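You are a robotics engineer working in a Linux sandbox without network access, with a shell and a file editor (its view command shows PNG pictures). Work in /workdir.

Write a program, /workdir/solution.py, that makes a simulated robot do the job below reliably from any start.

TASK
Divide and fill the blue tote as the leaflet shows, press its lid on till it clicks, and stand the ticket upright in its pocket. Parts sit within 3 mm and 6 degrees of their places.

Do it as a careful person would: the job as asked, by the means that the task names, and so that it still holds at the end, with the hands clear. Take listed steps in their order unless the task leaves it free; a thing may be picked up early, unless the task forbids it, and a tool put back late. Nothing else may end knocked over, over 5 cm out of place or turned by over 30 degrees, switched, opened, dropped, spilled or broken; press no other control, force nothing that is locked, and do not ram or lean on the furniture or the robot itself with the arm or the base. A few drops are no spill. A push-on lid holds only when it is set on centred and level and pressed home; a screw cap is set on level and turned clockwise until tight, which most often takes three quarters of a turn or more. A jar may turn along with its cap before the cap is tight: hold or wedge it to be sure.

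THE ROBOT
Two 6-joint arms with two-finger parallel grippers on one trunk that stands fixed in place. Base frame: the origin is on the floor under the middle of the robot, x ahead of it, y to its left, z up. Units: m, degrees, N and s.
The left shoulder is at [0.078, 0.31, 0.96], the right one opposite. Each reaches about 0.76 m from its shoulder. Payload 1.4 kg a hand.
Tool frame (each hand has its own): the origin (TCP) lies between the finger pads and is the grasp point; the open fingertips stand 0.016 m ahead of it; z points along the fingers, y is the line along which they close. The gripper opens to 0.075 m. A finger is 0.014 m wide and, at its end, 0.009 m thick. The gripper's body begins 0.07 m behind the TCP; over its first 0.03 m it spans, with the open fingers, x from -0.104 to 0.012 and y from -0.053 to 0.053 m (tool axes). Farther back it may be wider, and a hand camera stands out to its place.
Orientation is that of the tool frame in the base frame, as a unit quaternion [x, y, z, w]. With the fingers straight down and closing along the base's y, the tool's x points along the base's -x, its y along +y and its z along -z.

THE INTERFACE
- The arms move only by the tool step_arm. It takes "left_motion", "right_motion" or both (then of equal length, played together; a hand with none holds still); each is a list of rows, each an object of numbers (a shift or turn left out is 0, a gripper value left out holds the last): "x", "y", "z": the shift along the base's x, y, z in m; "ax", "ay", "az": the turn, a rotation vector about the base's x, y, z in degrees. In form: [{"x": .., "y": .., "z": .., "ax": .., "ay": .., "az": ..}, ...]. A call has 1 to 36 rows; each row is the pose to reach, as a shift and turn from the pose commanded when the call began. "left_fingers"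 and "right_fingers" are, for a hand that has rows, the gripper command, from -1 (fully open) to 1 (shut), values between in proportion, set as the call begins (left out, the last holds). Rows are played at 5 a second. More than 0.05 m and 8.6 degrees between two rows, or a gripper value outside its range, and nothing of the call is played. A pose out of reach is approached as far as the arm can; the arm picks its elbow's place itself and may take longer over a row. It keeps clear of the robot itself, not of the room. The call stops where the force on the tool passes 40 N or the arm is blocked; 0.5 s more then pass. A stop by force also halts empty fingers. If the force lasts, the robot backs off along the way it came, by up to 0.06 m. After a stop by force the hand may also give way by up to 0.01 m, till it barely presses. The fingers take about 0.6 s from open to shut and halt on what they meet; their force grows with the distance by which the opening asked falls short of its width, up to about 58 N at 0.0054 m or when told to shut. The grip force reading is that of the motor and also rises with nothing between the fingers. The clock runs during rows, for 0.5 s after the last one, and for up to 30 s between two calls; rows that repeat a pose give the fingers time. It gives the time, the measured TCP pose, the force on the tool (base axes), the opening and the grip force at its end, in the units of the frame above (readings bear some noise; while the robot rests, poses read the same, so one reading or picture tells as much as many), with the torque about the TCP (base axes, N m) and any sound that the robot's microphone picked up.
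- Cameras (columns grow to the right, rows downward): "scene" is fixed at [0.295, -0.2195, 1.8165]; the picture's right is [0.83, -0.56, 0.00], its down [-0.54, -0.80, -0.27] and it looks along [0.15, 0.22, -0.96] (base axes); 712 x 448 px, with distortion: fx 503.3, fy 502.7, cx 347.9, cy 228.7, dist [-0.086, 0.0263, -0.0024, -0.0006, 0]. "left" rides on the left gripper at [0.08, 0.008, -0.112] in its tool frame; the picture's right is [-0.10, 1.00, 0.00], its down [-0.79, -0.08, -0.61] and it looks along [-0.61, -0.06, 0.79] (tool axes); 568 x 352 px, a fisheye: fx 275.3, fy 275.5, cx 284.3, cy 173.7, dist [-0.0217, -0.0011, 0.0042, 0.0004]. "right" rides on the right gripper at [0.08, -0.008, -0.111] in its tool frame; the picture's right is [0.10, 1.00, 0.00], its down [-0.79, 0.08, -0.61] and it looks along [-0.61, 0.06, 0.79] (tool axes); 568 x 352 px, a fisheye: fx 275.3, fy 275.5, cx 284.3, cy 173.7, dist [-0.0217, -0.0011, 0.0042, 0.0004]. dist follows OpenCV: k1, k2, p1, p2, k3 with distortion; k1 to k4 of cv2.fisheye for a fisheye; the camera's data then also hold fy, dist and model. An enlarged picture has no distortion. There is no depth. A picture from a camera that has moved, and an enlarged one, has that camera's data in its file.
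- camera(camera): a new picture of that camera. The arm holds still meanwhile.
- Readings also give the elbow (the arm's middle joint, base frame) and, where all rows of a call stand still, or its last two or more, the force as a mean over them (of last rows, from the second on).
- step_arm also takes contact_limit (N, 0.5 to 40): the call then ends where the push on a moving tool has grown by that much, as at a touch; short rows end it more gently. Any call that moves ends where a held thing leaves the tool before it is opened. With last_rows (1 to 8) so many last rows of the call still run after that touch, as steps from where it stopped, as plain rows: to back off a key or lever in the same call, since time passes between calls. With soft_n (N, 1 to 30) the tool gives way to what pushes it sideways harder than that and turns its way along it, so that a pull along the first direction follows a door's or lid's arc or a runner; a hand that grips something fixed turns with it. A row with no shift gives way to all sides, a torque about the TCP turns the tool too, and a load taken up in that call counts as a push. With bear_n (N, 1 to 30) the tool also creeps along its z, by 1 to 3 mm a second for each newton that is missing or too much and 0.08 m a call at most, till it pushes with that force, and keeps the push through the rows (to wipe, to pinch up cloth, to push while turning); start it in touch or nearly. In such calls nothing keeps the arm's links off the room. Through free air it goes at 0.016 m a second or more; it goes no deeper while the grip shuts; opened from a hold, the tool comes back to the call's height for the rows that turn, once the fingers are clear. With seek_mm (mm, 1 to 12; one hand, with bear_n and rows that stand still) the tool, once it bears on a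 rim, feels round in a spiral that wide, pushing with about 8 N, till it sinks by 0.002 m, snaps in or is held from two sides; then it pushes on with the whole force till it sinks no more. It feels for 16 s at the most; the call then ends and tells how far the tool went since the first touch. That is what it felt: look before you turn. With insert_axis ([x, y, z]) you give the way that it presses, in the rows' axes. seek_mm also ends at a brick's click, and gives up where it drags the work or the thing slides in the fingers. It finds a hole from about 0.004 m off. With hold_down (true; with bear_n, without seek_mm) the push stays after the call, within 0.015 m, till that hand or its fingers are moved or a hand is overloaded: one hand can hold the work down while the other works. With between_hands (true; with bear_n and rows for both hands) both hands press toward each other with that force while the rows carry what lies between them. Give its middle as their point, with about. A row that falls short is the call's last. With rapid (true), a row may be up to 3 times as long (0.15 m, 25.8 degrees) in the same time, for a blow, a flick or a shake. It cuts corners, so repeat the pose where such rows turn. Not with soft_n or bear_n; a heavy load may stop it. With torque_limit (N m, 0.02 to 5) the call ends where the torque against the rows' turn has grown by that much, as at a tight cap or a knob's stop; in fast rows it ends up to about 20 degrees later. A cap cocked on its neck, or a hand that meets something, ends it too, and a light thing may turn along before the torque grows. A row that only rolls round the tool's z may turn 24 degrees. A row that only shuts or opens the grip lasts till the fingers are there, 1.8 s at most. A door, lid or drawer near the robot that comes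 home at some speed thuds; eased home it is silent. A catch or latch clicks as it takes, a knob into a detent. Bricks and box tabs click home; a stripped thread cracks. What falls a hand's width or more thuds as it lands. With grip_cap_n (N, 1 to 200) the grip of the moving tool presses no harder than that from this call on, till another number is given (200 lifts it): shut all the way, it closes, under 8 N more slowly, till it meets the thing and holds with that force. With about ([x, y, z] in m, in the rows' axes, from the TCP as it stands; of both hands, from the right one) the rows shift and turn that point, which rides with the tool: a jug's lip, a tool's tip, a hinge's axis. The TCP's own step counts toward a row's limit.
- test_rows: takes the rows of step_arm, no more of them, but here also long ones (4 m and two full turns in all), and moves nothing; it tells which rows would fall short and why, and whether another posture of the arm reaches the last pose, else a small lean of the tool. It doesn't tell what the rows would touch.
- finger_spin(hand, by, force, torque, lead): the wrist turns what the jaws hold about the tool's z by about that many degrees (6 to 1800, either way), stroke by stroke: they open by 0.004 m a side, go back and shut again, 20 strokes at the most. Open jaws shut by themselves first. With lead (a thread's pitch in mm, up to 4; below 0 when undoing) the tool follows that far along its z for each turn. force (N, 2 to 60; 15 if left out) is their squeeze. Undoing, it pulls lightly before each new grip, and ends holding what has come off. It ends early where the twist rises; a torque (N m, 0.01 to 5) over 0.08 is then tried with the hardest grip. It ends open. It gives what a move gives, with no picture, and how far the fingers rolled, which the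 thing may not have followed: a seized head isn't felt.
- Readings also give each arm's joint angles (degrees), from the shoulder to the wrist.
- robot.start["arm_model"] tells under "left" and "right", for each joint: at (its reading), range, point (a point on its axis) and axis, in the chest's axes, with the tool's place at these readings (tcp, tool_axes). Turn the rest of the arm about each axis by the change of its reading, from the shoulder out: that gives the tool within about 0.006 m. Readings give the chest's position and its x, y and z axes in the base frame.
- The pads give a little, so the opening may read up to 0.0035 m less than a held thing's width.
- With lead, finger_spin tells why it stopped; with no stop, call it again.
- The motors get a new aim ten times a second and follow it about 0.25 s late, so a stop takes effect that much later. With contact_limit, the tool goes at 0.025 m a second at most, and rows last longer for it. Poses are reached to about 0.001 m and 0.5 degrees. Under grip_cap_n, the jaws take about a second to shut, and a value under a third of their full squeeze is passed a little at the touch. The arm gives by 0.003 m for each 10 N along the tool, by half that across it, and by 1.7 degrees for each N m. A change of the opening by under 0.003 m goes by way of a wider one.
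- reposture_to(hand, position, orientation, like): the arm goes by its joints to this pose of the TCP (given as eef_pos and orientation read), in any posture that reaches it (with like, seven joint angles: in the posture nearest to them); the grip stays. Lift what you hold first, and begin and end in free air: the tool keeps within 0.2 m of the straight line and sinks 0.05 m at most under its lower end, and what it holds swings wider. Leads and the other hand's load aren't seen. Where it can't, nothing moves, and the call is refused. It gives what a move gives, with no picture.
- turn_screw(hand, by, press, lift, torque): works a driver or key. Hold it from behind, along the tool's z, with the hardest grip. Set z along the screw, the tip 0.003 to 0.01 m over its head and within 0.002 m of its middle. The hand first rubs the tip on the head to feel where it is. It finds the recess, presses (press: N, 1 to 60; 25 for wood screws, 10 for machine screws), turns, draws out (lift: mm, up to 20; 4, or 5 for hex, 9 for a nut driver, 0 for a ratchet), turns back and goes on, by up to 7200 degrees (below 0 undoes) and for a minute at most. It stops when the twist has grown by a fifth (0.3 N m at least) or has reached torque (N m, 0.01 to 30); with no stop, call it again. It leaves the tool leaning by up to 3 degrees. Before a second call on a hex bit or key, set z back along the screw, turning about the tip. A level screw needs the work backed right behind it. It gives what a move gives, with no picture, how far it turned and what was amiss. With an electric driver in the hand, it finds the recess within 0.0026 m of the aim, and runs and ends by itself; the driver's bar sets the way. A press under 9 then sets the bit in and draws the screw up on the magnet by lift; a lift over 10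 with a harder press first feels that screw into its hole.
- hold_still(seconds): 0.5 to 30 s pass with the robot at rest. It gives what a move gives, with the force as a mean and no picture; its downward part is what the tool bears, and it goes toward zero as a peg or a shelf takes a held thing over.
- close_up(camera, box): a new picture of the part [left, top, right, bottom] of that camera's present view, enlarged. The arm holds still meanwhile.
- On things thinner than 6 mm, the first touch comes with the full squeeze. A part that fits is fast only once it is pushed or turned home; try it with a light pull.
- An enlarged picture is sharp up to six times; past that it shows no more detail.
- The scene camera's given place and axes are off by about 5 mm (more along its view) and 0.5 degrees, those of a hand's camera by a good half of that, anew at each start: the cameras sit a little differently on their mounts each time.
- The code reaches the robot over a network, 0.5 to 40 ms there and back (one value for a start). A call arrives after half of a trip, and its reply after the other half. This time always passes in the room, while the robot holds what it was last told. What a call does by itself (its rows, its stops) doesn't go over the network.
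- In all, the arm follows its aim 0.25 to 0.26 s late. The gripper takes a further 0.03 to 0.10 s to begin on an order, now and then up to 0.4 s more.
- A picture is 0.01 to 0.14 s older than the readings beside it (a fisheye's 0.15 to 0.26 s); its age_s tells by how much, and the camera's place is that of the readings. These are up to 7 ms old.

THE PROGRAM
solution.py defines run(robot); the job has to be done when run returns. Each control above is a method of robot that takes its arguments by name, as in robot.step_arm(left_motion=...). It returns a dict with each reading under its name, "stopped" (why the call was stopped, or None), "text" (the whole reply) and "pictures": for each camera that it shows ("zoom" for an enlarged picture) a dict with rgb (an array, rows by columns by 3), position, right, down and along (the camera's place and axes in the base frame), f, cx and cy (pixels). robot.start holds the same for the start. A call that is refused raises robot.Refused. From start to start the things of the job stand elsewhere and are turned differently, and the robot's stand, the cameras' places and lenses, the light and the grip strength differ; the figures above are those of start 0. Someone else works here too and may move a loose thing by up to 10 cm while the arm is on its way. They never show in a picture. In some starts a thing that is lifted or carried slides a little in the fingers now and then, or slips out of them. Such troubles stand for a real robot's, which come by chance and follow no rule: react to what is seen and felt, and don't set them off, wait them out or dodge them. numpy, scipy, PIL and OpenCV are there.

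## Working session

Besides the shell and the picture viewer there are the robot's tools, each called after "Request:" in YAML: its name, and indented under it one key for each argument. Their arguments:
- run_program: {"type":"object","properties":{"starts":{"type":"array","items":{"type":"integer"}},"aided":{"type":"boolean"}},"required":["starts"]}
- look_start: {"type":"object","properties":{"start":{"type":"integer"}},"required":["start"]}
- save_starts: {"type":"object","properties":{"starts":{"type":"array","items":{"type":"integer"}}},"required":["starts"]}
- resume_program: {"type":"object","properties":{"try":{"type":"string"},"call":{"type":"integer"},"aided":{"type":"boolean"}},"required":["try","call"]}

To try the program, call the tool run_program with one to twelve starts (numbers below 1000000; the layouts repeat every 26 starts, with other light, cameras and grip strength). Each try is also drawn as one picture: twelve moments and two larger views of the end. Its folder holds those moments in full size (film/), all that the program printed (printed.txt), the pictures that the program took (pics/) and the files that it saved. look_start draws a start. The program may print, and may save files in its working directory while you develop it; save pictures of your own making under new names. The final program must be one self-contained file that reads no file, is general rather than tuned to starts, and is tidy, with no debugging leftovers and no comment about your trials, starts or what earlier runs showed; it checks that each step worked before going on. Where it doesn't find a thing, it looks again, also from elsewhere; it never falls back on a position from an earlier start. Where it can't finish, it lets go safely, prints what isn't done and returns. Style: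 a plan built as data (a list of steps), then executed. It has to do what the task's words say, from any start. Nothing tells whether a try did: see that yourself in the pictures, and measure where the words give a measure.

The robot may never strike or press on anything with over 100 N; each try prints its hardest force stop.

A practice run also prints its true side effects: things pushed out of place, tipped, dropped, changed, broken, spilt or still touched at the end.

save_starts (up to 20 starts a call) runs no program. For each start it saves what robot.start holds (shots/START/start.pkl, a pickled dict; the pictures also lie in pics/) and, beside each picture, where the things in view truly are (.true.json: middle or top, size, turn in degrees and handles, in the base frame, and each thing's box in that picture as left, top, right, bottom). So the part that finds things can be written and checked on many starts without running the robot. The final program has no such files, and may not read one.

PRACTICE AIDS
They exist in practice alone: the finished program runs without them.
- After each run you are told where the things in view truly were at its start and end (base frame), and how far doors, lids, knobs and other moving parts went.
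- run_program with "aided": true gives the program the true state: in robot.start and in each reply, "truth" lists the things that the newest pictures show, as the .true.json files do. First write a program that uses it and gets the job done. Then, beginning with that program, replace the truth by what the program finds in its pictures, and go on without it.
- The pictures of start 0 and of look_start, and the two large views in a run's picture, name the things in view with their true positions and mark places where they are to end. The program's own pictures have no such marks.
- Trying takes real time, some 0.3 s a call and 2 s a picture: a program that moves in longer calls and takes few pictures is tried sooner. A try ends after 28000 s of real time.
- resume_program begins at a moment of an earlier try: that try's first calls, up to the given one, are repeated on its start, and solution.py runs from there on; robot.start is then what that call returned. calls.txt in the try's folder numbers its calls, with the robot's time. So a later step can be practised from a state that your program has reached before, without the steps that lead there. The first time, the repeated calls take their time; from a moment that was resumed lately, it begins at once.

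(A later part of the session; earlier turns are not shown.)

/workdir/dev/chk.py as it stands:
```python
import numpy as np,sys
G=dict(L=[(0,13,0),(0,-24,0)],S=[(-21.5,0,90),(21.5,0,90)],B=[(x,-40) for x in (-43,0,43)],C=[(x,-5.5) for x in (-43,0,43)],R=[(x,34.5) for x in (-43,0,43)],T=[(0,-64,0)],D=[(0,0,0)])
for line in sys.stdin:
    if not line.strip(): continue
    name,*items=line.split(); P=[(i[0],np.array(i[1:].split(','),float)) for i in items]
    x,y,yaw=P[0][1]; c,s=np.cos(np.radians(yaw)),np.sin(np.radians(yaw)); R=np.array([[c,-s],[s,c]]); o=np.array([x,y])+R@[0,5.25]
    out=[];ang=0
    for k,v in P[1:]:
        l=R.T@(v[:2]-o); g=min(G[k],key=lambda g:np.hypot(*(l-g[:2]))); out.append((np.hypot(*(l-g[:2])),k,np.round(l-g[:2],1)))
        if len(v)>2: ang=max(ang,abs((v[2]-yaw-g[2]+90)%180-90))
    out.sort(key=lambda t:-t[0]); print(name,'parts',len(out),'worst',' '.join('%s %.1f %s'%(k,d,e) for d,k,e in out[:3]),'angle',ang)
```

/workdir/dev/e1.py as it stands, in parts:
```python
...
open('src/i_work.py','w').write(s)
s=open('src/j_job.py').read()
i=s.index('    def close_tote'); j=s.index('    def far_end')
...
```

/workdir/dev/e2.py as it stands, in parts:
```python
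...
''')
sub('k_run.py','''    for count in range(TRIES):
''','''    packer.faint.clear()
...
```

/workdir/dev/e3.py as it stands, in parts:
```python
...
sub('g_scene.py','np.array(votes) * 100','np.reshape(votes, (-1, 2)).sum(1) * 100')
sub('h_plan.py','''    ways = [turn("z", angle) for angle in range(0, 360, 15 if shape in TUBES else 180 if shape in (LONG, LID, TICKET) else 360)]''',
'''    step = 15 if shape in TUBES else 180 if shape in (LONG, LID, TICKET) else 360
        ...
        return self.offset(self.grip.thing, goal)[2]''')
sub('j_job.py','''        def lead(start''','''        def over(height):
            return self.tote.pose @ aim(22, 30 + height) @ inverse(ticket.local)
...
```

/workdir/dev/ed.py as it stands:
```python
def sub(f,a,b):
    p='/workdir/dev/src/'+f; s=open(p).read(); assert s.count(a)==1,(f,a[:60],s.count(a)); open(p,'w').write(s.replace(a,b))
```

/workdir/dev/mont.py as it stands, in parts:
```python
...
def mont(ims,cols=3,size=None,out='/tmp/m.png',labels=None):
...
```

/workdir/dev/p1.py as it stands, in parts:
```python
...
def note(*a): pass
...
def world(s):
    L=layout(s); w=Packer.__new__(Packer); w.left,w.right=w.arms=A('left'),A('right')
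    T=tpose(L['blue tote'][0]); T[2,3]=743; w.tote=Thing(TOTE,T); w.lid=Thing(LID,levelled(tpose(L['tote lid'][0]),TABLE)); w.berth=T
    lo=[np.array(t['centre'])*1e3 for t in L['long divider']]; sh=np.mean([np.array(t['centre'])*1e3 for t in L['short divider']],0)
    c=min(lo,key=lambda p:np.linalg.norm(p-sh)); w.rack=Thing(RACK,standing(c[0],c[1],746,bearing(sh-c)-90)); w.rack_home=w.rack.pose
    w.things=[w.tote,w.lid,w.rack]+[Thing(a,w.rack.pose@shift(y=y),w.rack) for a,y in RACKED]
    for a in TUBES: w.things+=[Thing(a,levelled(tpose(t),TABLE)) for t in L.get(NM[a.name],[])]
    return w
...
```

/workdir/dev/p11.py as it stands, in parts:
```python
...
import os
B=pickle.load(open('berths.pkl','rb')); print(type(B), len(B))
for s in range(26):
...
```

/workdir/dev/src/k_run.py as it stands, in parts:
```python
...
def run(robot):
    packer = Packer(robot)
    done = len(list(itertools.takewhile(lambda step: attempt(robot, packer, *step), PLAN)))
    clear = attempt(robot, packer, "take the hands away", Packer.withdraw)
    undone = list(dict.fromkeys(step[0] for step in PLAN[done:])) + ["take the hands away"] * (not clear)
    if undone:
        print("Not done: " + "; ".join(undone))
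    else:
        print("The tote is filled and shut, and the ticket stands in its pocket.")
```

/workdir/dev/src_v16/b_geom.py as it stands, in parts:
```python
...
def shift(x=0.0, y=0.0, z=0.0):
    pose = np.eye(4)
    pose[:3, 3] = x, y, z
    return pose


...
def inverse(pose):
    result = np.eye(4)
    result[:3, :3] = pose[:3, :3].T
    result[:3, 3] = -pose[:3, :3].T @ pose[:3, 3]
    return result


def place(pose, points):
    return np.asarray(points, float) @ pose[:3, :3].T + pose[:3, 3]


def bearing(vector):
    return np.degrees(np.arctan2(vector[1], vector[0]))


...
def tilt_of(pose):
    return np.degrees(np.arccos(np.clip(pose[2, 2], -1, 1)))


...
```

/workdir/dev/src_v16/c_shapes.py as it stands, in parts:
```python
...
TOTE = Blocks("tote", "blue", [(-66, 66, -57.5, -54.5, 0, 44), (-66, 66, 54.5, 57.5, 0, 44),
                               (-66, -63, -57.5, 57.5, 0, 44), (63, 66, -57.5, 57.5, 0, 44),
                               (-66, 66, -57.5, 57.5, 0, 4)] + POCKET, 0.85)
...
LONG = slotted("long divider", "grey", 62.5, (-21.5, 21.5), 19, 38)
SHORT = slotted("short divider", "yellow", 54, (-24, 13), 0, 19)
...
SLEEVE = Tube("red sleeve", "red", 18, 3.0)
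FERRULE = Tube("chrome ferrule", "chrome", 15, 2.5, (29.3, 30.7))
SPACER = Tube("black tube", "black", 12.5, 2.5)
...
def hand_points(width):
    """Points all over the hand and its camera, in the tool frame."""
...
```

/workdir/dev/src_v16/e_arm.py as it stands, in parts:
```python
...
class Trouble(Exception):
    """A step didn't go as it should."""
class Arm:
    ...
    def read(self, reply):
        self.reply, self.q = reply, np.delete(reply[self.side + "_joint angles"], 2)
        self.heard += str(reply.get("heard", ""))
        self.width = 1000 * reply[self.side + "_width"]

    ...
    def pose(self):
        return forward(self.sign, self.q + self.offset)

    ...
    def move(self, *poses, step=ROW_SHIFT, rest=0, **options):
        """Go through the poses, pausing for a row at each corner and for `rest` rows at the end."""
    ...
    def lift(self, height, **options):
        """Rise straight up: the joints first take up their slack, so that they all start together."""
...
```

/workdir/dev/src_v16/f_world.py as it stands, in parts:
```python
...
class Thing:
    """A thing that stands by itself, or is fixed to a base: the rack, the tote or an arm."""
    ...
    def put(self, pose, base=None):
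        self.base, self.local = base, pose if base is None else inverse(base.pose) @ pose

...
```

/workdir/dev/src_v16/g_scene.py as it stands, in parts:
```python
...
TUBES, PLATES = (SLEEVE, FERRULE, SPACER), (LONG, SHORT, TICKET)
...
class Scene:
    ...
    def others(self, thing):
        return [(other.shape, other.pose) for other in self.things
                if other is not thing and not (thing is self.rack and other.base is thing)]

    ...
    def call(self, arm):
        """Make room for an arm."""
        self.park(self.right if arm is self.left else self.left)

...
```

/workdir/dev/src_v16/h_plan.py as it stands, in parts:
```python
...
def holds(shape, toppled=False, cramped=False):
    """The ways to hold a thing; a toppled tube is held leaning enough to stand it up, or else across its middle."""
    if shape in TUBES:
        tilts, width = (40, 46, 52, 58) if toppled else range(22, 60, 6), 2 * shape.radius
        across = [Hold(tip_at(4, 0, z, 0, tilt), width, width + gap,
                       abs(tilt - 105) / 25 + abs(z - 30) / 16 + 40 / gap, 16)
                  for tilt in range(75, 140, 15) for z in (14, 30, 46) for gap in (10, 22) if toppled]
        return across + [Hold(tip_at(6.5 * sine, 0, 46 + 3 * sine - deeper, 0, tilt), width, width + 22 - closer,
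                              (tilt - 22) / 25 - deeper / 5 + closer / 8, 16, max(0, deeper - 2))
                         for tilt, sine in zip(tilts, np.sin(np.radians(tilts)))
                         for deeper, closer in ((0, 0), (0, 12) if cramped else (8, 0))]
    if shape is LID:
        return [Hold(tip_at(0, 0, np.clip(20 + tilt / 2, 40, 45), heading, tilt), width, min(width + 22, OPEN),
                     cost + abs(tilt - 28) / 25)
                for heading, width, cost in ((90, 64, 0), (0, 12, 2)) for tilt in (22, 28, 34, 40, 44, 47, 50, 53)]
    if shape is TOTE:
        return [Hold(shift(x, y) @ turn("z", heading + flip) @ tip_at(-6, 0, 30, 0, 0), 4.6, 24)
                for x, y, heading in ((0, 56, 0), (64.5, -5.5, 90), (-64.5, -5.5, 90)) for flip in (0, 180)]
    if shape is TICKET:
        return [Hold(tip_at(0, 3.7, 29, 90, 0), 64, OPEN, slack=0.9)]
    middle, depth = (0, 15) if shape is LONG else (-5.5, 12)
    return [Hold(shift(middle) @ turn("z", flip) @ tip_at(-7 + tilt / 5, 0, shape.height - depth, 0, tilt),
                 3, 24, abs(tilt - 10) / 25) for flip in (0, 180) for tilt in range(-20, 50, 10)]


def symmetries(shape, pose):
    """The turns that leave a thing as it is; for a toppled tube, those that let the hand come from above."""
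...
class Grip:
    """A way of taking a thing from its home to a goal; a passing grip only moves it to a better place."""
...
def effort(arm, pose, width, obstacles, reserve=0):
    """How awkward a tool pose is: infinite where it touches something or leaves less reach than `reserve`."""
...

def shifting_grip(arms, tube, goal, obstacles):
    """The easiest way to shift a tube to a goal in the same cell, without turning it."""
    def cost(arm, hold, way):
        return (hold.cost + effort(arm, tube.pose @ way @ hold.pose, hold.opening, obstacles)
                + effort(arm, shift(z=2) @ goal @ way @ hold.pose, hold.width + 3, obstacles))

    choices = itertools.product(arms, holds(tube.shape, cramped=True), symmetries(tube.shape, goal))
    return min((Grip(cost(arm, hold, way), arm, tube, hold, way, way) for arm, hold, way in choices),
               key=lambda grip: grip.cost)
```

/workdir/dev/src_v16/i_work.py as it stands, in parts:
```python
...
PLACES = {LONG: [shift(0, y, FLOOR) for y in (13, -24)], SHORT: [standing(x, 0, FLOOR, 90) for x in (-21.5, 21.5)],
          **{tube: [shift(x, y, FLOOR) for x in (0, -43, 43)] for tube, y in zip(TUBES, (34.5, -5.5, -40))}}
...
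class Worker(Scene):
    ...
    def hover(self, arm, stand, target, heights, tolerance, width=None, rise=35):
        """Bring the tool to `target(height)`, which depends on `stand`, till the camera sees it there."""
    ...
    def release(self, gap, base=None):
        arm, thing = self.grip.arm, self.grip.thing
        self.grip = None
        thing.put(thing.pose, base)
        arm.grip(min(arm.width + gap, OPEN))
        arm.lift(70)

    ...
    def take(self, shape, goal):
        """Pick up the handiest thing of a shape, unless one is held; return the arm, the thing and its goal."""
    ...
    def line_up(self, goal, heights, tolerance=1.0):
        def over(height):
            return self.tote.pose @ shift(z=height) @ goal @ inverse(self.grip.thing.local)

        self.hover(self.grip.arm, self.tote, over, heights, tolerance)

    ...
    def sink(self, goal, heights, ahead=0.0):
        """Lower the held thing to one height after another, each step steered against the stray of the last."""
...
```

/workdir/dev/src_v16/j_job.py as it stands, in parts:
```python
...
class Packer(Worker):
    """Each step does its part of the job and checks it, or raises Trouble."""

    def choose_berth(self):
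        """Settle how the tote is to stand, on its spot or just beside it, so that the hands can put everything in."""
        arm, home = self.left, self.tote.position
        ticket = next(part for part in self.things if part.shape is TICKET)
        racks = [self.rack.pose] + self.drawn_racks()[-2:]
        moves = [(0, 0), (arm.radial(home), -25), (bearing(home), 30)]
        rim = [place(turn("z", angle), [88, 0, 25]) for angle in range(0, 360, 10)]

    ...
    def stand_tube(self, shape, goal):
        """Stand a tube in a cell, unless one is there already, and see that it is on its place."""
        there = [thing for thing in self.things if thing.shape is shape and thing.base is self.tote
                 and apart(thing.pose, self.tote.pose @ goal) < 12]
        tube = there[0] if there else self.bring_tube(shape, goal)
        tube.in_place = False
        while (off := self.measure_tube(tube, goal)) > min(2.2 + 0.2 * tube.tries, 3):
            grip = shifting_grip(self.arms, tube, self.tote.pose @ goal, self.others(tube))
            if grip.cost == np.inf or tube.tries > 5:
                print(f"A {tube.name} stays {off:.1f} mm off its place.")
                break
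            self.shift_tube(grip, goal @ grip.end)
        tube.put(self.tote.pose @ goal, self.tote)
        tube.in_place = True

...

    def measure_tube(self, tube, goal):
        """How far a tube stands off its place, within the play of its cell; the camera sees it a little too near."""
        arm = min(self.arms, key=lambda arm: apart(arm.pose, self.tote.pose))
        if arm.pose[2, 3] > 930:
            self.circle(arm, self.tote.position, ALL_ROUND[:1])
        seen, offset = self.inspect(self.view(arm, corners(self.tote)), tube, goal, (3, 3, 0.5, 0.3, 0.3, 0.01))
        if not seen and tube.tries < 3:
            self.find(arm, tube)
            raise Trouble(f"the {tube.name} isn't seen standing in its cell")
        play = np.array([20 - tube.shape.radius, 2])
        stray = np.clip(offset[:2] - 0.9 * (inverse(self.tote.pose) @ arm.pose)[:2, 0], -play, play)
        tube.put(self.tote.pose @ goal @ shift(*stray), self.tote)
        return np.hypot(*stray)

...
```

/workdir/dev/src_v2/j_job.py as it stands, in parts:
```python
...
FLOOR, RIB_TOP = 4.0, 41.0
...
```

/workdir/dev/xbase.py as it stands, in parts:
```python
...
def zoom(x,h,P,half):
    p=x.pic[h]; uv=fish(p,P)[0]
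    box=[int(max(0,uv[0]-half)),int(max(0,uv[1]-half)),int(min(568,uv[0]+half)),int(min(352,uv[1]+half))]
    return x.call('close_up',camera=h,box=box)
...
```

Request:
run_program:
  starts: [245,246,247,248,249,250]

```text
start 245: the program ran to its end; ended at 909 s after 441 calls; force stops 0; side effects: none; picture: runs/054_start245/film.png
truly, at the start (base frame, m): blue tote middle [0.321, 0.146, 0.765], turned -82.0 degrees; long divider middle [0.34, 0.373, 0.765], turned -81.0 degrees; short divider middle [0.415, 0.384, 0.765], turned -81.0 degrees; long divider middle [0.377, 0.379, 0.765], turned -81.0 degrees; short divider middle [0.452, 0.39, 0.765], turned -81.0 degrees; blacked spacer tube middle [0.281, -0.128, 0.77], turned 11.0 degrees; blacked spacer tube middle [0.479, -0.152, 0.77], turned 85.0 degrees; blacked spacer tube middle [0.234, -0.032, 0.77], turned -174.0 degrees; grooved chrome ferrule middle [0.25, -0.22, 0.77], turned 22.0 degrees; grooved chrome ferrule middle [0.309, -0.04, 0.77], turned -98.0 degrees; grooved chrome ferrule middle [0.548, -0.162, 0.77], turned -128.0 degrees; anodised grip sleeve middle [0.405, -0.016, 0.77], turned -98.0 degrees; anodised grip sleeve middle [0.477, -0.085, 0.77], turned -4.0 degrees; anodised grip sleeve middle [0.546, -0.106, 0.77], turned 175.0 degrees; batch ticket middle [0.302, 0.367, 0.768], turned -81.0 degrees; tote lid middle [0.5, 0.196, 0.767], turned -85.0 degrees
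truly, at the end (base frame, m): blue tote middle [0.325, 0.147, 0.765], turned -20.0 degrees; long divider middle [0.319, 0.129, 0.766], turned 160.0 degrees; short divider middle [0.307, 0.159, 0.766], turned 70.0 degrees; long divider middle [0.331, 0.164, 0.766], turned 160.0 degrees; short divider middle [0.347, 0.145, 0.766], turned 70.0 degrees; blacked spacer tube middle [0.274, 0.129, 0.777], turned 37.0 degrees; blacked spacer tube middle [0.314, 0.114, 0.777], turned 141.0 degrees; blacked spacer tube middle [0.353, 0.101, 0.777], turned 167.0 degrees; grooved chrome ferrule middle [0.366, 0.133, 0.777], turned 18.0 degrees; grooved chrome ferrule middle [0.284, 0.162, 0.777], turned -72.0 degrees; grooved chrome ferrule middle [0.325, 0.148, 0.777], turned -87.0 degrees; anodised grip sleeve middle [0.299, 0.199, 0.777], turned -73.0 degrees; anodised grip sleeve middle [0.339, 0.186, 0.777], turned 22.0 degrees; anodised grip sleeve middle [0.38, 0.171, 0.777], turned 125.0 degrees; batch ticket middle [0.306, 0.092, 0.769], turned 160.0 degrees; tote lid middle [0.327, 0.152, 0.808], turned 160.0 degrees
The tote is filled and shut, and the ticket stands in its pocket.

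start 246: the program ran to its end; ended at 849 s after 411 calls; force stops 0; side effects: none; picture: runs/054_start246/film.png
truly, at the start (base frame, m): blue tote middle [0.36, 0.116, 0.765], turned -164.0 degrees; long divider middle [0.432, 0.399, 0.765], turned -124.0 degrees; short divider middle [0.494, 0.356, 0.765], turned -124.0 degrees; long divider middle [0.463, 0.377, 0.765], turned -124.0 degrees; short divider middle [0.526, 0.334, 0.765], turned -124.0 degrees; blacked spacer tube middle [0.314, -0.184, 0.77], turned 171.0 degrees; blacked spacer tube middle [0.407, -0.211, 0.77], turned 147.0 degrees; blacked spacer tube middle [0.517, -0.151, 0.77], turned 7.0 degrees; grooved chrome ferrule middle [0.335, -0.002, 0.77], turned 100.0 degrees; grooved chrome ferrule middle [0.299, -0.128, 0.77], turned -50.0 degrees; grooved chrome ferrule middle [0.534, -0.038, 0.77], turned 54.0 degrees; anodised grip sleeve middle [0.405, -0.035, 0.77], turned 18.0 degrees; anodised grip sleeve middle [0.474, -0.067, 0.77], turned -24.0 degrees; anodised grip sleeve middle [0.544, 0.028, 0.77], turned -121.0 degrees; batch ticket middle [0.4, 0.42, 0.768], turned -124.0 degrees; tote lid middle [0.547, 0.141, 0.767], turned -88.0 degrees
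truly, at the end (base frame, m): blue tote middle [0.357, 0.115, 0.765], turned 144.0 degrees; long divider middle [0.347, 0.1, 0.766], turned 144.0 degrees; long divider middle [0.368, 0.13, 0.766], turned 145.0 degrees; blacked spacer tube middle [0.341, 0.169, 0.777], turned -161.0 degrees; blacked spacer tube middle [0.411, 0.118, 0.777], turned 159.0 degrees; blacked spacer tube middle [0.376, 0.142, 0.777], turned 48.0 degrees; grooved chrome ferrule middle [0.358, 0.117, 0.777], turned 111.0 degrees; grooved chrome ferrule middle [0.323, 0.142, 0.777], turned -52.0 degrees; anodised grip sleeve middle [0.37, 0.057, 0.777], turned 30.0 degrees; anodised grip sleeve middle [0.334, 0.082, 0.777], turned 4.0 degrees; anodised grip sleeve middle [0.298, 0.108, 0.777], turned -110.0 degrees; batch ticket middle [0.392, 0.162, 0.769], turned -36.0 degrees; tote lid middle [0.355, 0.11, 0.809], turned -36.0 degrees; divider stand middle [0.462, 0.378, 0.749], turned -124.0 degrees; nail box middle [0.352, -0.595, 0.751], turned -82.0 degrees; pin packet middle [0.437, -0.595, 0.749], turned -102.0 degrees
The tote is filled and shut, and the ticket stands in its pocket.

start 247: the program ran to its end; ended at 1047 s after 505 calls; force stops 0; side effects: none; picture: runs/054_start247/film.png
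truly, at the start (base frame, m): blue tote middle [0.301, -0.013, 0.765], turned -6.0 degrees; long divider middle [0.384, 0.306, 0.765], turned -81.0 degrees; short divider middle [0.459, 0.318, 0.765], turned -81.0 degrees; long divider middle [0.421, 0.312, 0.765], turned -81.0 degrees; short divider middle [0.496, 0.324, 0.765], turned -81.0 degrees; blacked spacer tube middle [0.224, 0.111, 0.77], turned -120.0 degrees; blacked spacer tube middle [0.309, -0.242, 0.77], turned 35.0 degrees; blacked spacer tube middle [0.403, -0.144, 0.77], turned -39.0 degrees; grooved chrome ferrule middle [0.52, -0.267, 0.77], turned -168.0 degrees; grooved chrome ferrule middle [0.408, -0.283, 0.77], turned -117.0 degrees; grooved chrome ferrule middle [0.555, -0.148, 0.77], turned -88.0 degrees; anodised grip sleeve middle [0.465, -0.187, 0.77], turned 146.0 degrees; anodised grip sleeve middle [0.255, -0.142, 0.77], turned 24.0 degrees; anodised grip sleeve middle [0.52, 0.028, 0.77], turned -114.0 degrees; batch ticket middle [0.346, 0.3, 0.768], turned -81.0 degrees; tote lid middle [0.491, 0.158, 0.767], turned 7.0 degrees
truly, at the end (base frame, m): blue tote middle [0.306, -0.004, 0.765], turned 146.0 degrees; long divider middle [0.317, 0.011, 0.766], turned -34.0 degrees; short divider middle [0.321, -0.02, 0.766], turned -124.0 degrees; long divider middle [0.296, -0.019, 0.766], turned -34.0 degrees; short divider middle [0.285, 0.004, 0.766], turned -124.0 degrees; blacked spacer tube middle [0.291, 0.05, 0.777], turned -146.0 degrees; blacked spacer tube middle [0.36, 0.0, 0.777], turned 121.0 degrees; blacked spacer tube middle [0.326, 0.024, 0.777], turned -14.0 degrees; grooved chrome ferrule middle [0.307, -0.002, 0.777], turned -112.0 degrees; grooved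 chrome ferrule middle [0.269, 0.019, 0.777], turned -32.0 degrees; anodised grip sleeve middle [0.283, -0.037, 0.777], turned -173.0 degrees; anodised grip sleeve middle [0.248, -0.015, 0.777], turned 48.0 degrees; anodised grip sleeve middle [0.319, -0.06, 0.777], turned -144.0 degrees; batch ticket middle [0.34, 0.045, 0.769], turned -34.0 degrees; tote lid middle [0.303, -0.008, 0.808], turned -34.0 degrees; divider stand middle [0.418, 0.312, 0.749], turned -81.0 degrees
Trouble while trying to see that a red sleeve has kept its place: the red sleeve isn't seen standing in its cell
The tote is filled and shut, and the ticket stands in its pocket.

start 248: the program ran to its end; ended at 1002 s after 483 calls; force stops 0; side effects: none; picture: runs/054_start248/film.png
truly, at the start (base frame, m): blue tote middle [0.372, -0.007, 0.765], turned 89.0 degrees; long divider middle [0.372, 0.239, 0.765], turned -87.0 degrees; short divider middle [0.448, 0.243, 0.765], turned -87.0 degrees; long divider middle [0.41, 0.241, 0.765], turned -87.0 degrees; short divider middle [0.486, 0.245, 0.765], turned -87.0 degrees; blacked spacer tube middle [0.311, 0.14, 0.77], turned -178.0 degrees; blacked spacer tube middle [0.364, -0.26, 0.77], turned 132.0 degrees; blacked spacer tube middle [0.569, -0.312, 0.77], turned 119.0 degrees; grooved chrome ferrule middle [0.657, -0.237, 0.77], turned -59.0 degrees; grooved chrome ferrule middle [0.305, -0.162, 0.77], turned 143.0 degrees; grooved chrome ferrule middle [0.438, -0.3, 0.77], turned 68.0 degrees; anodised grip sleeve middle [0.481, -0.363, 0.77], turned -178.0 degrees; anodised grip sleeve middle [0.537, -0.14, 0.77], turned 5.0 degrees; anodised grip sleeve middle [0.366, -0.17, 0.77], turned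 155.0 degrees; batch ticket middle [0.334, 0.238, 0.768], turned -87.0 degrees; tote lid middle [0.544, -0.01, 0.767], turned -90.0 degrees
truly, at the end (base frame, m): blue tote middle [0.373, 0.0, 0.765], turned 136.0 degrees; long divider middle [0.387, 0.013, 0.766], turned -44.0 degrees; short divider middle [0.385, -0.019, 0.766], turned -134.0 degrees; long divider middle [0.36, -0.014, 0.766], turned -44.0 degrees; short divider middle [0.354, 0.011, 0.766], turned -134.0 degrees; blacked spacer tube middle [0.426, -0.004, 0.777], turned 138.0 degrees; blacked spacer tube middle [0.367, 0.055, 0.777], turned -149.0 degrees; blacked spacer tube middle [0.398, 0.027, 0.777], turned -119.0 degrees; grooved chrome ferrule middle [0.406, -0.029, 0.777], turned 155.0 degrees; grooved chrome ferrule middle [0.372, 0.004, 0.777], turned 121.0 degrees; anodised grip sleeve middle [0.376, -0.058, 0.777], turned -162.0 degrees; anodised grip sleeve middle [0.316, -0.001, 0.777], turned 156.0 degrees; batch ticket middle [0.414, 0.041, 0.769], turned -44.0 degrees; tote lid middle [0.37, -0.004, 0.808], turned -43.0 degrees; divider stand middle [0.408, 0.241, 0.749], turned -88.0 degrees
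A chrome ferrule stays 4.8 mm off its place.
Trouble while trying to stand a black tube in its cell: the right arm stopped: stopped in row 9 (right hand): the held thing left the tool; the commanded pose is now the measured one
Trouble while trying to stand a black tube in its cell: the right arm stopped: stopped in row 9 (right hand): the held thing left the tool; the commanded pose is now the measured one
The tote is filled and shut, and the ticket stands in its pocket.

start 249: the program ran to its end; ended at 856 s after 416 calls; force stops 0; side effects: none; picture: runs/054_start249/film.png
truly, at the start (base frame, m): blue tote middle [0.338, 0.015, 0.765], turned 11.0 degrees; long divider middle [0.409, 0.267, 0.765], turned -113.0 degrees; short divider middle [0.479, 0.237, 0.765], turned -113.0 degrees; long divider middle [0.444, 0.252, 0.765], turned -113.0 degrees; short divider middle [0.514, 0.222, 0.765], turned -113.0 degrees; blacked spacer tube middle [0.551, -0.158, 0.77], turned 34.0 degrees; blacked spacer tube middle [0.25, -0.212, 0.77], turned 96.0 degrees; blacked spacer tube middle [0.389, -0.244, 0.77], turned -75.0 degrees; grooved chrome ferrule middle [0.408, -0.148, 0.77], turned 59.0 degrees; grooved chrome ferrule middle [0.262, -0.276, 0.77], turned -118.0 degrees; grooved chrome ferrule middle [0.329, -0.137, 0.77], turned 103.0 degrees; anodised grip sleeve middle [0.282, -0.396, 0.77], turned -131.0 degrees; anodised grip sleeve middle [0.482, -0.335, 0.77], turned -124.0 degrees; anodised grip sleeve middle [0.384, -0.348, 0.77], turned 153.0 degrees; batch ticket middle [0.374, 0.282, 0.768], turned -113.0 degrees; tote lid middle [0.494, 0.04, 0.767], turned -90.0 degrees
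truly, at the end (base frame, m): blue tote middle [0.337, 0.015, 0.765], turned -29.0 degrees; long divider middle [0.346, 0.031, 0.766], turned 151.0 degrees; short divider middle [0.321, 0.03, 0.766], turned 61.0 degrees; long divider middle [0.328, -0.001, 0.766], turned 151.0 degrees; short divider middle [0.359, 0.009, 0.766], turned 61.0 degrees; blacked spacer tube middle [0.32, -0.015, 0.777], turned 78.0 degrees; blacked spacer tube middle [0.358, -0.035, 0.777], turned 81.0 degrees; blacked spacer tube middle [0.282, 0.006, 0.777], turned -29.0 degrees; grooved chrome ferrule middle [0.336, 0.016, 0.777], turned 73.0 degrees; grooved chrome ferrule middle [0.376, -0.005, 0.777], turned -164.0 degrees; grooved chrome ferrule middle [0.299, 0.037, 0.777], turned 133.0 degrees; anodised grip sleeve middle [0.394, 0.029, 0.777], turned -23.0 degrees; anodised grip sleeve middle [0.356, 0.051, 0.777], turned -82.0 degrees; anodised grip sleeve middle [0.318, 0.072, 0.777], turned -87.0 degrees; batch ticket middle [0.309, -0.037, 0.769], turned 151.0 degrees; tote lid middle [0.34, 0.02, 0.808], turned -30.0 degrees
Trouble while trying to press the lid on till it clicks: the lid wasn't where it had been
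The tote is filled and shut, and the ticket stands in its pocket.

start 250: the program ran to its end; ended at 912 s after 438 calls; force stops 0; side effects: none; picture: runs/054_start250/film.png
truly, at the start (base frame, m): blue tote middle [0.366, 0.076, 0.765], turned 60.0 degrees; long divider middle [0.325, 0.281, 0.765], turned -93.0 degrees; short divider middle [0.401, 0.278, 0.765], turned -93.0 degrees; long divider middle [0.363, 0.279, 0.765], turned -93.0 degrees; short divider middle [0.439, 0.276, 0.765], turned -93.0 degrees; blacked spacer tube middle [0.309, -0.209, 0.77], turned -2.0 degrees; blacked spacer tube middle [0.355, -0.235, 0.77], turned -75.0 degrees; blacked spacer tube middle [0.371, -0.185, 0.77], turned 57.0 degrees; grooved chrome ferrule middle [0.589, -0.144, 0.77], turned 48.0 degrees; grooved chrome ferrule middle [0.487, -0.144, 0.77], turned 45.0 degrees; grooved chrome ferrule middle [0.545, -0.083, 0.77], turned 27.0 degrees; anodised grip sleeve middle [0.521, -0.301, 0.77], turned 29.0 degrees; anodised grip sleeve middle [0.551, -0.019, 0.77], turned 115.0 degrees; anodised grip sleeve middle [0.433, -0.225, 0.77], turned 15.0 degrees; batch ticket middle [0.287, 0.283, 0.768], turned -93.0 degrees; tote lid middle [0.557, 0.126, 0.767], turned -1.0 degrees
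truly, at the end (base frame, m): blue tote middle [0.365, 0.088, 0.765], turned 145.0 degrees; long divider middle [0.376, 0.104, 0.766], turned -35.0 degrees; short divider middle [0.38, 0.072, 0.766], turned -125.0 degrees; long divider middle [0.355, 0.073, 0.766], turned -35.0 degrees; short divider middle [0.345, 0.096, 0.766], turned -125.0 degrees; blacked spacer tube middle [0.349, 0.14, 0.777], turned 82.0 degrees; blacked spacer tube middle [0.421, 0.093, 0.777], turned -51.0 degrees; blacked spacer tube middle [0.386, 0.118, 0.777], turned 81.0 degrees; grooved chrome ferrule middle [0.366, 0.09, 0.777], turned 84.0 degrees; anodised grip sleeve middle [0.343, 0.056, 0.777], turned 99.0 degrees; anodised grip sleeve middle [0.307, 0.081, 0.777], turned -161.0 degrees; anodised grip sleeve middle [0.377, 0.032, 0.777], turned 9.0 degrees; batch ticket middle [0.398, 0.136, 0.769], turned -35.0 degrees; tote lid middle [0.362, 0.084, 0.808], turned -35.0 degrees; divider stand middle [0.362, 0.279, 0.749], turned -93.0 degrees; nail box middle [0.352, -0.695, 0.751], turned -82.0 degrees
Trouble while trying to stand a red sleeve in its cell: the red sleeve wasn't where it had been
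The tote is filled and shut, and the ticket stands in its pocket.
```

```bash
cd /workdir/dev; python3 chk.py <<'E'
245 t325,147,-20 L319,129,160 S307,159,70 L331,164,160 S347,145,70 B274,129 B314,114 B353,101 C366,133 C284,162 C325,148 R299,199 R339,186 R380,171 T306,92,160 D327,152,160
246 t357,115,144 L347,100,144 L368,130,145 B341,169 B411,118 B376,142 C358,117 C323,142 R370,57 R334,82 R298,108 T392,162,-36 D355,110,-36
247 t306,-4,146 L317,11,-34 S321,-20,-124 L296,-19,-34 S285,4,-124 B291,50 B360,0 B326,24 C307,-2 C269,19 R283,-37 R248,-15 R319,-60 T340,45,-34 D303,-8,-34
248 t373,0,136 L387,13,-44 S385,-19,-134 L360,-14,-44 S354,11,-134 B426,-4 B367,55 B398,27 C406,-29 C372,4 R376,-58 R316,-1 T414,41,-44 D370,-4,-43
249 t337,15,-29 L346,31,151 S321,30,61 L328,-1,151 S359,9,61 B320,-15 B358,-35 B282,6 C336,16 C376,-5 C299,37 R394,29 R356,51 R318,72 T309,-37,151 D340,20,-30
250 t365,88,145 L376,104,-35 S380,72,-125 L355,73,-35 S345,96,-125 B349,140 B421,93 B386,118 C366,90 R343,56 R307,81 R377,32 T398,136,-35 D362,84,-35
E
ls ../runs/054_start248; cat ../runs/054_start248/printed.txt; grep -n "" ../runs/054_start248/calls.txt | sed -n 250,262p
```

```text
245 parts 15 worst R 1.7 [-0.2  1.7] R 1.7 [0.5 1.6] B 1.5 [-1.   1.1] angle 0
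246 parts 12 worst C 2.0 [ 0.4 -2. ] B 1.8 [0.5 1.7] B 1.7 [1.7 0.5] angle 1.0
247 parts 14 worst R 2.1 [-1.1  1.8] C 2.0 [ 0.3 -2. ] C 1.9 [0.5 1.9] angle 0
248 parts 13 worst C 4.0 [ 3.5 -1.9] R 2.8 [-2.7  0.6] B 2.2 [2.1 0.8] angle 1.0
249 parts 15 worst C 1.9 [0.8 1.7] R 1.5 [-1.3  0.9] C 1.5 [-1.4  0.6] angle 1.0
250 parts 13 worst C 2.0 [ 0.3 -2. ] B 1.9 [ 0.  -1.9] B 1.5 [-0.  -1.5] angle 0
calls.txt
film
film.png
pics
printed.txt
solution.py
A chrome ferrule stays 4.8 mm off its place.
Trouble while trying to stand a black tube in its cell: the right arm stopped: stopped in row 9 (right hand): the held thing left the tool; the commanded pose is now the measured one
Trouble while trying to stand a black tube in its cell: the right arm stopped: stopped in row 9 (right hand): the held thing left the tool; the commanded pose is now the measured one
The tote is filled and shut, and the ticket stands in its pocket.
250:250 562.1 s step_arm
251:251 563.3 s step_arm
252:252 564.4 s step_arm
253:253 565.7 s step_arm
254:254 567.9 s step_arm
255:255 567.9 s close_up
256:256 574.0 s step_arm
257:257 574.0 s close_up
258:258 576.7 s step_arm
259:259 576.7 s close_up
260:260 579.8 s step_arm
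261:261 579.8 s close_up
262:262 582.2 s step_arm
```

```bash
cd /workdir/dev; cat > t93.py <<'E'
from rp import *
import sys
d=glob.glob('/workdir/runs/'+sys.argv[1])[0]; a,b=int(sys.argv[2]),int(sys.argv[3])
zs=[int(l.split()[0]) for l in open(d+'/calls.txt') if l.split()[-1]=='close_up']; files=dict(zip(zs,sorted(glob.glob(d+'/pics/*zoom.png'),key=lambda p:int(p.split('/')[-1].split('_')[0]))))
ns=[n for n in zs if a<=n<=b]; ims=[]
for n in ns:
    im=cv2.imread(files[n]); im=(255*(im/255.)**0.7).astype(np.uint8); k=min(260/im.shape[1],220/im.shape[0]); ims.append(cv2.resize(im,None,fx=k,fy=k,interpolation=cv2.INTER_AREA))
mont(ims,6,labels=ns); print(ns)
E
python3 t93.py 054_start248 205 312
```

```text
[205, 206, 207, 208, 211, 213, 218, 220, 222, 231, 233, 235, 240, 242, 244, 246, 255, 257, 259, 261, 267, 269, 271, 273, 283, 284, 286, 288, 290, 308, 309, 310]
```

View /tmp/m.png

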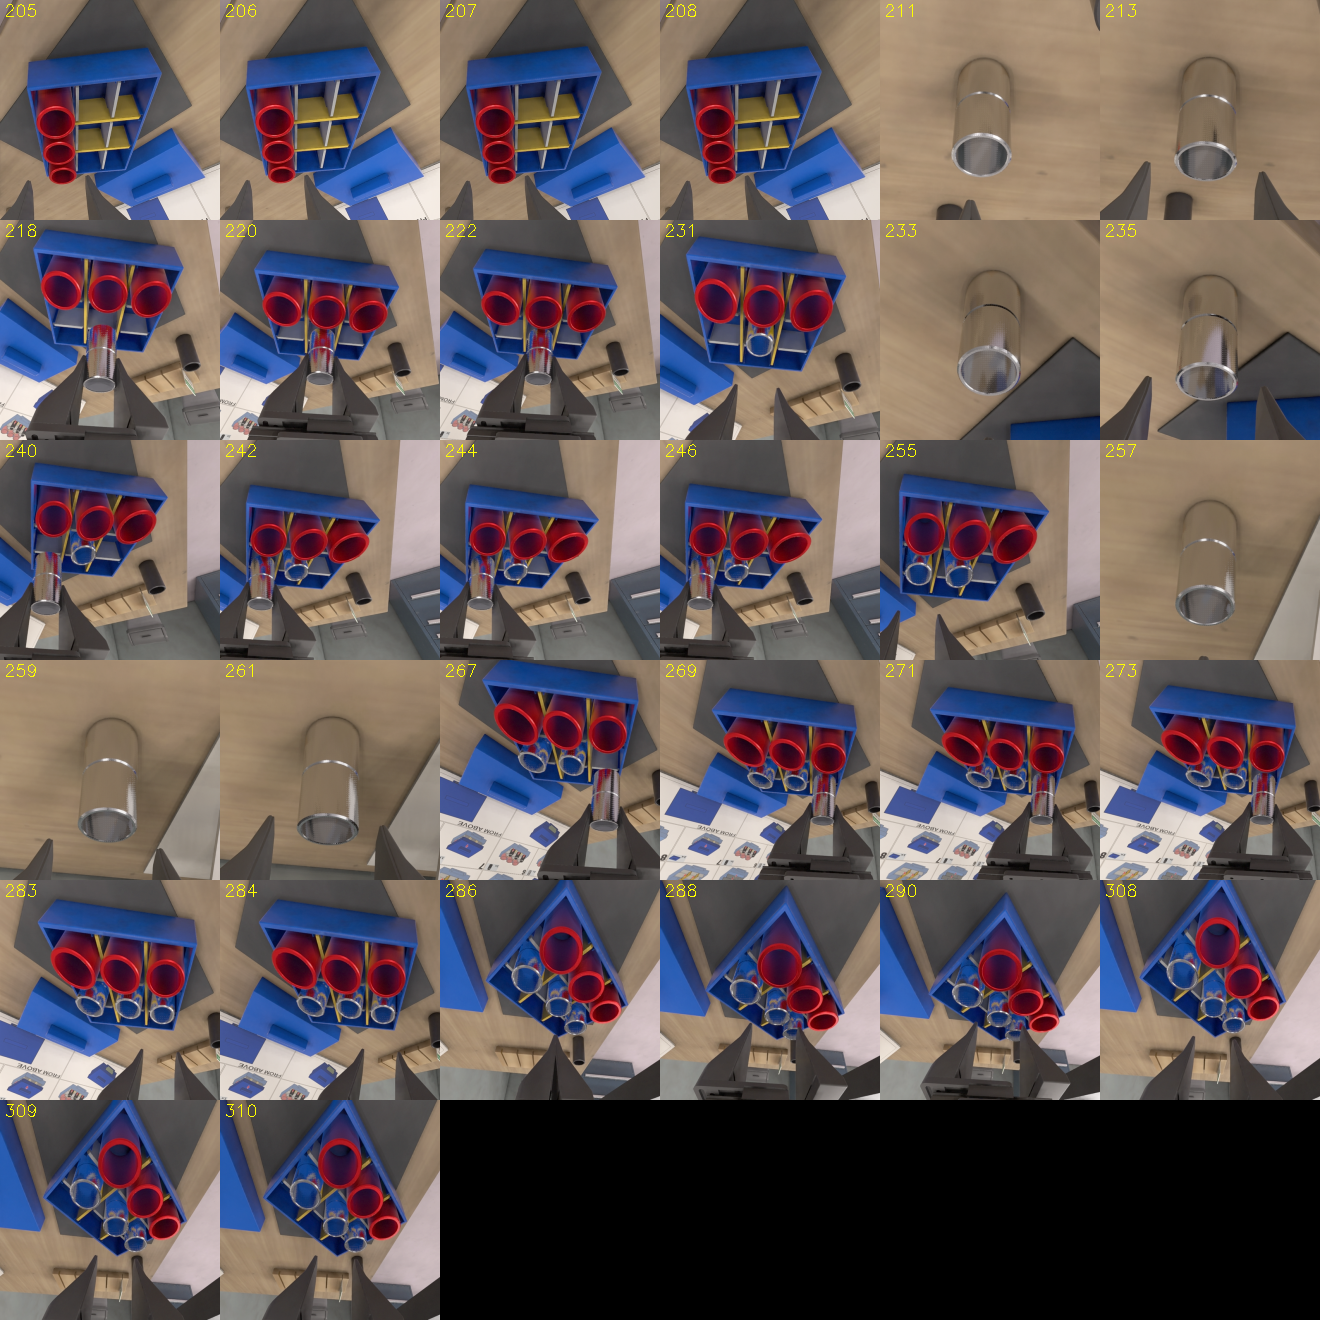

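```bash
cd /workdir/dev; python3 - <<'E'
from ed import sub
import re
s=open('src/h_plan.py').read()
i=s.index('def shifting_grip')
s=s[:i]+'''def centring_grip(arms, tube, goal, obstacles):
    """The best way to shut the fingers over a goal, so that they draw a tube that stands beside it there."""
    def cost(arm, hold, way):
        left_over = abs(place(inverse(goal @ way), tube.position)[0])
        return hold.cost + 2 * left_over + effort(arm, goal @ way @ hold.pose, hold.opening, obstacles)

    choices = itertools.product(arms, holds(tube.shape, cramped=True), symmetries(tube.shape, goal))
    return min((Grip(cost(arm, hold, way), arm, tube, hold, way, way) for arm, hold, way in choices),
               key=lambda grip: grip.cost)


'''
open('src/h_plan.py','w').write(s)
sub('h_plan.py','''for deeper, closer in ((0, 0), (0, 12) if cramped else (8, 0))]''','''for deeper, closer in ([(0, 0), (0, 7), (0, 12)] if cramped else [(0, 0), (8, 0)])]''')
s=open('src/j_job.py').read()
i=s.index('        while (off := self.measure_tube'); j=s.index('    def measure_tube')
s=s[:i]+'''        while (off := self.measure_tube(tube, goal)) > 2.3 + 0.1 * tube.tries and tube.tries < 8:
            grip = centring_grip(self.arms, tube, self.tote.pose @ goal, self.others(None))
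            if grip.cost == np.inf:
                break
            self.centre_tube(grip, goal @ grip.end @ grip.hold.pose)
        self.astray = self.astray - {tube} | ({tube} if off > 3 else set())
        tube.in_place = True

    def bring_tube(self, shape, goal):
        arm, tube, goal = self.take(shape, goal)
        for _ in range(4):
            self.line_up(goal @ shift(0.5), (76, 50), 1.2)
            if self.lower_tube(tube, goal, 1.4):
                self.release(7, self.tote)
                return tube
            arm.lift(62 - self.offset(tube, goal)[2])
        raise Trouble(f"the {tube.name} doesn't go into its cell")

    def lower_tube(self, tube, goal, ahead):
        """Lower a tube till it stands, or till the fingers are just above the rim; tell whether it got so far."""
        hand = place(inverse(tube.local), hand_points(self.grip.hold.width))
        least = (TOTE.height * (np.hypot(*hand[:, :2].T) < 125) - hand[:, 2]).max() + 4.5 - FLOOR
        if least > 27:
            self.grip.passing = True
            raise Trouble(f"the {tube.name} has swung in the fingers")
        for z, offset in self.sink(goal, np.maximum((44, 39, 33, 27, 17, 9, 2, -1.5, -2, -3, -4), least), ahead):
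            if np.hypot(*offset[:2]) > 7.5:
                return False
            down = z < max(least + 0.1, 0) and offset[2] < max(least + 2, 1)
            if down and np.hypot(offset[0] - ahead, offset[1]) < 1.2 or z < 20 and offset[2] > 33:
                break
        return offset[2] < max(least, 0) + 6

    def centre_tube(self, grip, hand):
        """Bring the open hand to its pose in the tote and, if it gets there, shut the fingers once round the tube."""
        def over(height):
            return shift(z=height) @ self.tote.pose @ hand

        note("SHIFT", grip.thing.name, grip.arm.side, round(180 - tilt_of(hand)), round(bearing(hand[:, 1])), grip.hold.opening, grip.thing.local[:2, 3])
        arm, steer = grip.arm, np.zeros(3)
        self.call(arm)
        self.hover(arm, self.tote, over, (60, 32), 1.2, grip.hold.opening)
        for height in 26, 20, 14, 9, 4, 0, -1, -2:
            arm.move(shift(*steer) @ over(height), rest=2)
            steer = np.clip(steer - 0.55 * (arm.pose - over(height))[:3, 3], -4, 4)
            miss = place(inverse(over(0)) @ arm.pose, [0, 0, 10])
            note("centre", height, miss)
            if height < 5 and abs(miss[1]) < 0.9 and np.linalg.norm(miss) < 4:
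                arm.grip(0, grip.hold.force)
                note("width", arm.width)
                arm.grip(grip.hold.width + 7)
                break
        arm.lift(70)

'''+s[j:]
open('src/j_job.py','w').write(s)
sub('j_job.py','''    """Each step does its part of the job and checks it, or raises Trouble."""
''','''    """Each step does its part of the job and checks it, or raises Trouble; `astray` are tubes left off centre."""
    astray = frozenset()
''')
sub('k_run.py','''    if undone:
''','''    undone += [f"centre a {tube.name} in its cell" for tube in packer.astray]
    if undone:
''')
E
cat > xc.py <<'E'
LOUD=('FOUND','RELAY','DROP','FEW')
_m=Packer.measure_tube
def measure(self,tube,goal):
    off=_m(self,tube,goal)
    k=[i for i,g in enumerate(PLACES[tube.shape]) if g is goal][0]
    row=all(t.in_place or t is tube for t in self.things if t.shape is tube.shape)
    if row and not hasattr(tube,'forced') and tube.tries>1 and (k==0 or k==1+(tube.shape is FERRULE)):
        tube.forced=True
        if tube.shape is not SLEEVE:
            way=(1,-1)[PROXY.n%2]*(4 if tube.shape is FERRULE else 6)
            tube.put(self.tote.pose@goal@shift(way*0.1),self.tote)
            g=centring_grip(self.arms,Thing(tube.shape,self.tote.pose@goal@shift(-way*0.5)),self.tote.pose@goal@shift(way*0.6),self.others(tube))
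            if g.cost<np.inf:
                note('SPOIL',way); g.thing=tube; self.centre_tube(g,goal@shift(way*0.85)@g.end@g.hold.pose); return _m(self,tube,goal)+0.8
        return 9
    return off
Packer.measure_tube=measure
def main(robot): job(robot)
E
python3 lint.py | grep -v "unused local"; cat > t94.py <<'E'
from p1 import *
import time
B=pickle.load(open('berths.pkl','rb'))
for s in (0,1,7,10,13,14,19,22,23):
    w=world(s); w.tote.put(B[s] if not isinstance(B[s],tuple) else B[s][0]); out=[]
    w.things=[w.tote,w.lid,w.rack]
    for shape in (LONG,SHORT,SLEEVE,FERRULE,SPACER):
        row=[Thing(shape,w.tote.pose@g,w.tote) for g in PLACES[shape]]; w.things+=row
        if shape in TUBES:
          p=20-shape.radius
          for i,dx,dy in ((0,-p,2),(0,p,0),(1,p,-2),(2,-p,0)):
            t=row[i]; t.local=shift(dx,dy)@PLACES[shape][i]; goal=w.tote.pose@PLACES[shape][i]
            g=centring_grip(w.arms,t,goal,w.others(None))
            out.append('   --     ' if g.cost==np.inf else '%s%2d +%d %.1f'%(g.arm.side[0],round(180-tilt_of(g.hold.pose)),g.hold.opening-g.hold.width,abs(place(inverse(goal@g.end),t.position)[0])))
            t.local=PLACES[shape][i]
          out.append('|')
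    print(s,*out,flush=True)
E
time python3 t94.py
```

```text
unused globals ['run']
0 l22 +22 0.7 l22 +22 1.7 l22 +22 0.7 l22 +22 1.4 | l46 +22 2.1 l22 +22 3.5 l46 +22 2.1 l22 +22 3.5 | r34 +15 5.5 r28 +15 3.7 r52 +22 2.0 r22 +22 3.7 |
1 l22 +22 0.7 l22 +22 1.7 l22 +22 0.7 l22 +22 1.7 | r46 +22 2.1 l22 +22 3.5 r46 +22 2.1 l22 +22 3.5 | r34 +15 5.5 r28 +15 3.7 r22 +15 5.5 r22 +22 3.8 |
7 r22 +22 0.0 l22 +22 1.7 l22 +22 2.0 l22 +22 1.7 | l22 +22 4.9 l22 +22 3.5 l22 +22 4.9 l22 +22 3.5 | l34 +15 5.5 l28 +15 3.8 r22 +15 5.5 r22 +22 3.7 |
10 l22 +22 0.7 l22 +22 1.7 l22 +22 0.7 l22 +22 1.7 | r46 +22 2.1 l22 +22 3.5 r46 +22 2.1 l22 +22 3.5 | r34 +15 5.5 r28 +15 3.8 r52 +22 2.0 r22 +22 3.7 |
13 l22 +22 2.0 l22 +22 1.7 r22 +22 1.4 l22 +22 1.7 | l22 +22 4.9 l22 +22 3.5 l22 +22 4.9 l22 +22 3.5 | l34 +15 5.5 l28 +15 3.8 r22 +15 5.5 r22 +22 3.8 |
14 l22 +22 0.7 l22 +22 1.7 r22 +22 0.0 l22 +22 2.0 | r22 +22 2.1 r22 +22 3.5 r22 +22 2.1 r22 +22 3.5 | r34 +15 5.5 r28 +15 3.8 r22 +22 2.0 r22 +22 3.8 |
19 l22 +22 0.7 l22 +22 1.7 r22 +22 0.0 r22 +22 1.4 | r22 +22 2.1 r22 +22 3.5 r22 +22 2.1 r22 +22 3.5 | r34 +15 5.5 r28 +15 3.8 r22 +22 2.0 r22 +22 3.8 |
22 l22 +22 0.7 l22 +22 1.7 l22 +22 0.0 l22 +22 1.9 | l22 +22 2.1 l22 +22 3.5 l22 +22 2.1 l22 +22 3.5 | l34 +15 5.5 l28 +15 3.8 l22 +22 2.0 l28 +15 3.8 |
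23 l22 +22 0.7 l22 +22 1.7 l22 +22 0.7 l22 +22 1.7 | r46 +22 2.1 l22 +22 3.5 r46 +22 2.1 l22 +22 3.5 | l34 +15 5.5 r34 +15 3.8 r52 +22 2.0 l22 +22 3.8 |
real	2m33.269s
user	2m33.278s
sys	0m0.116s
```

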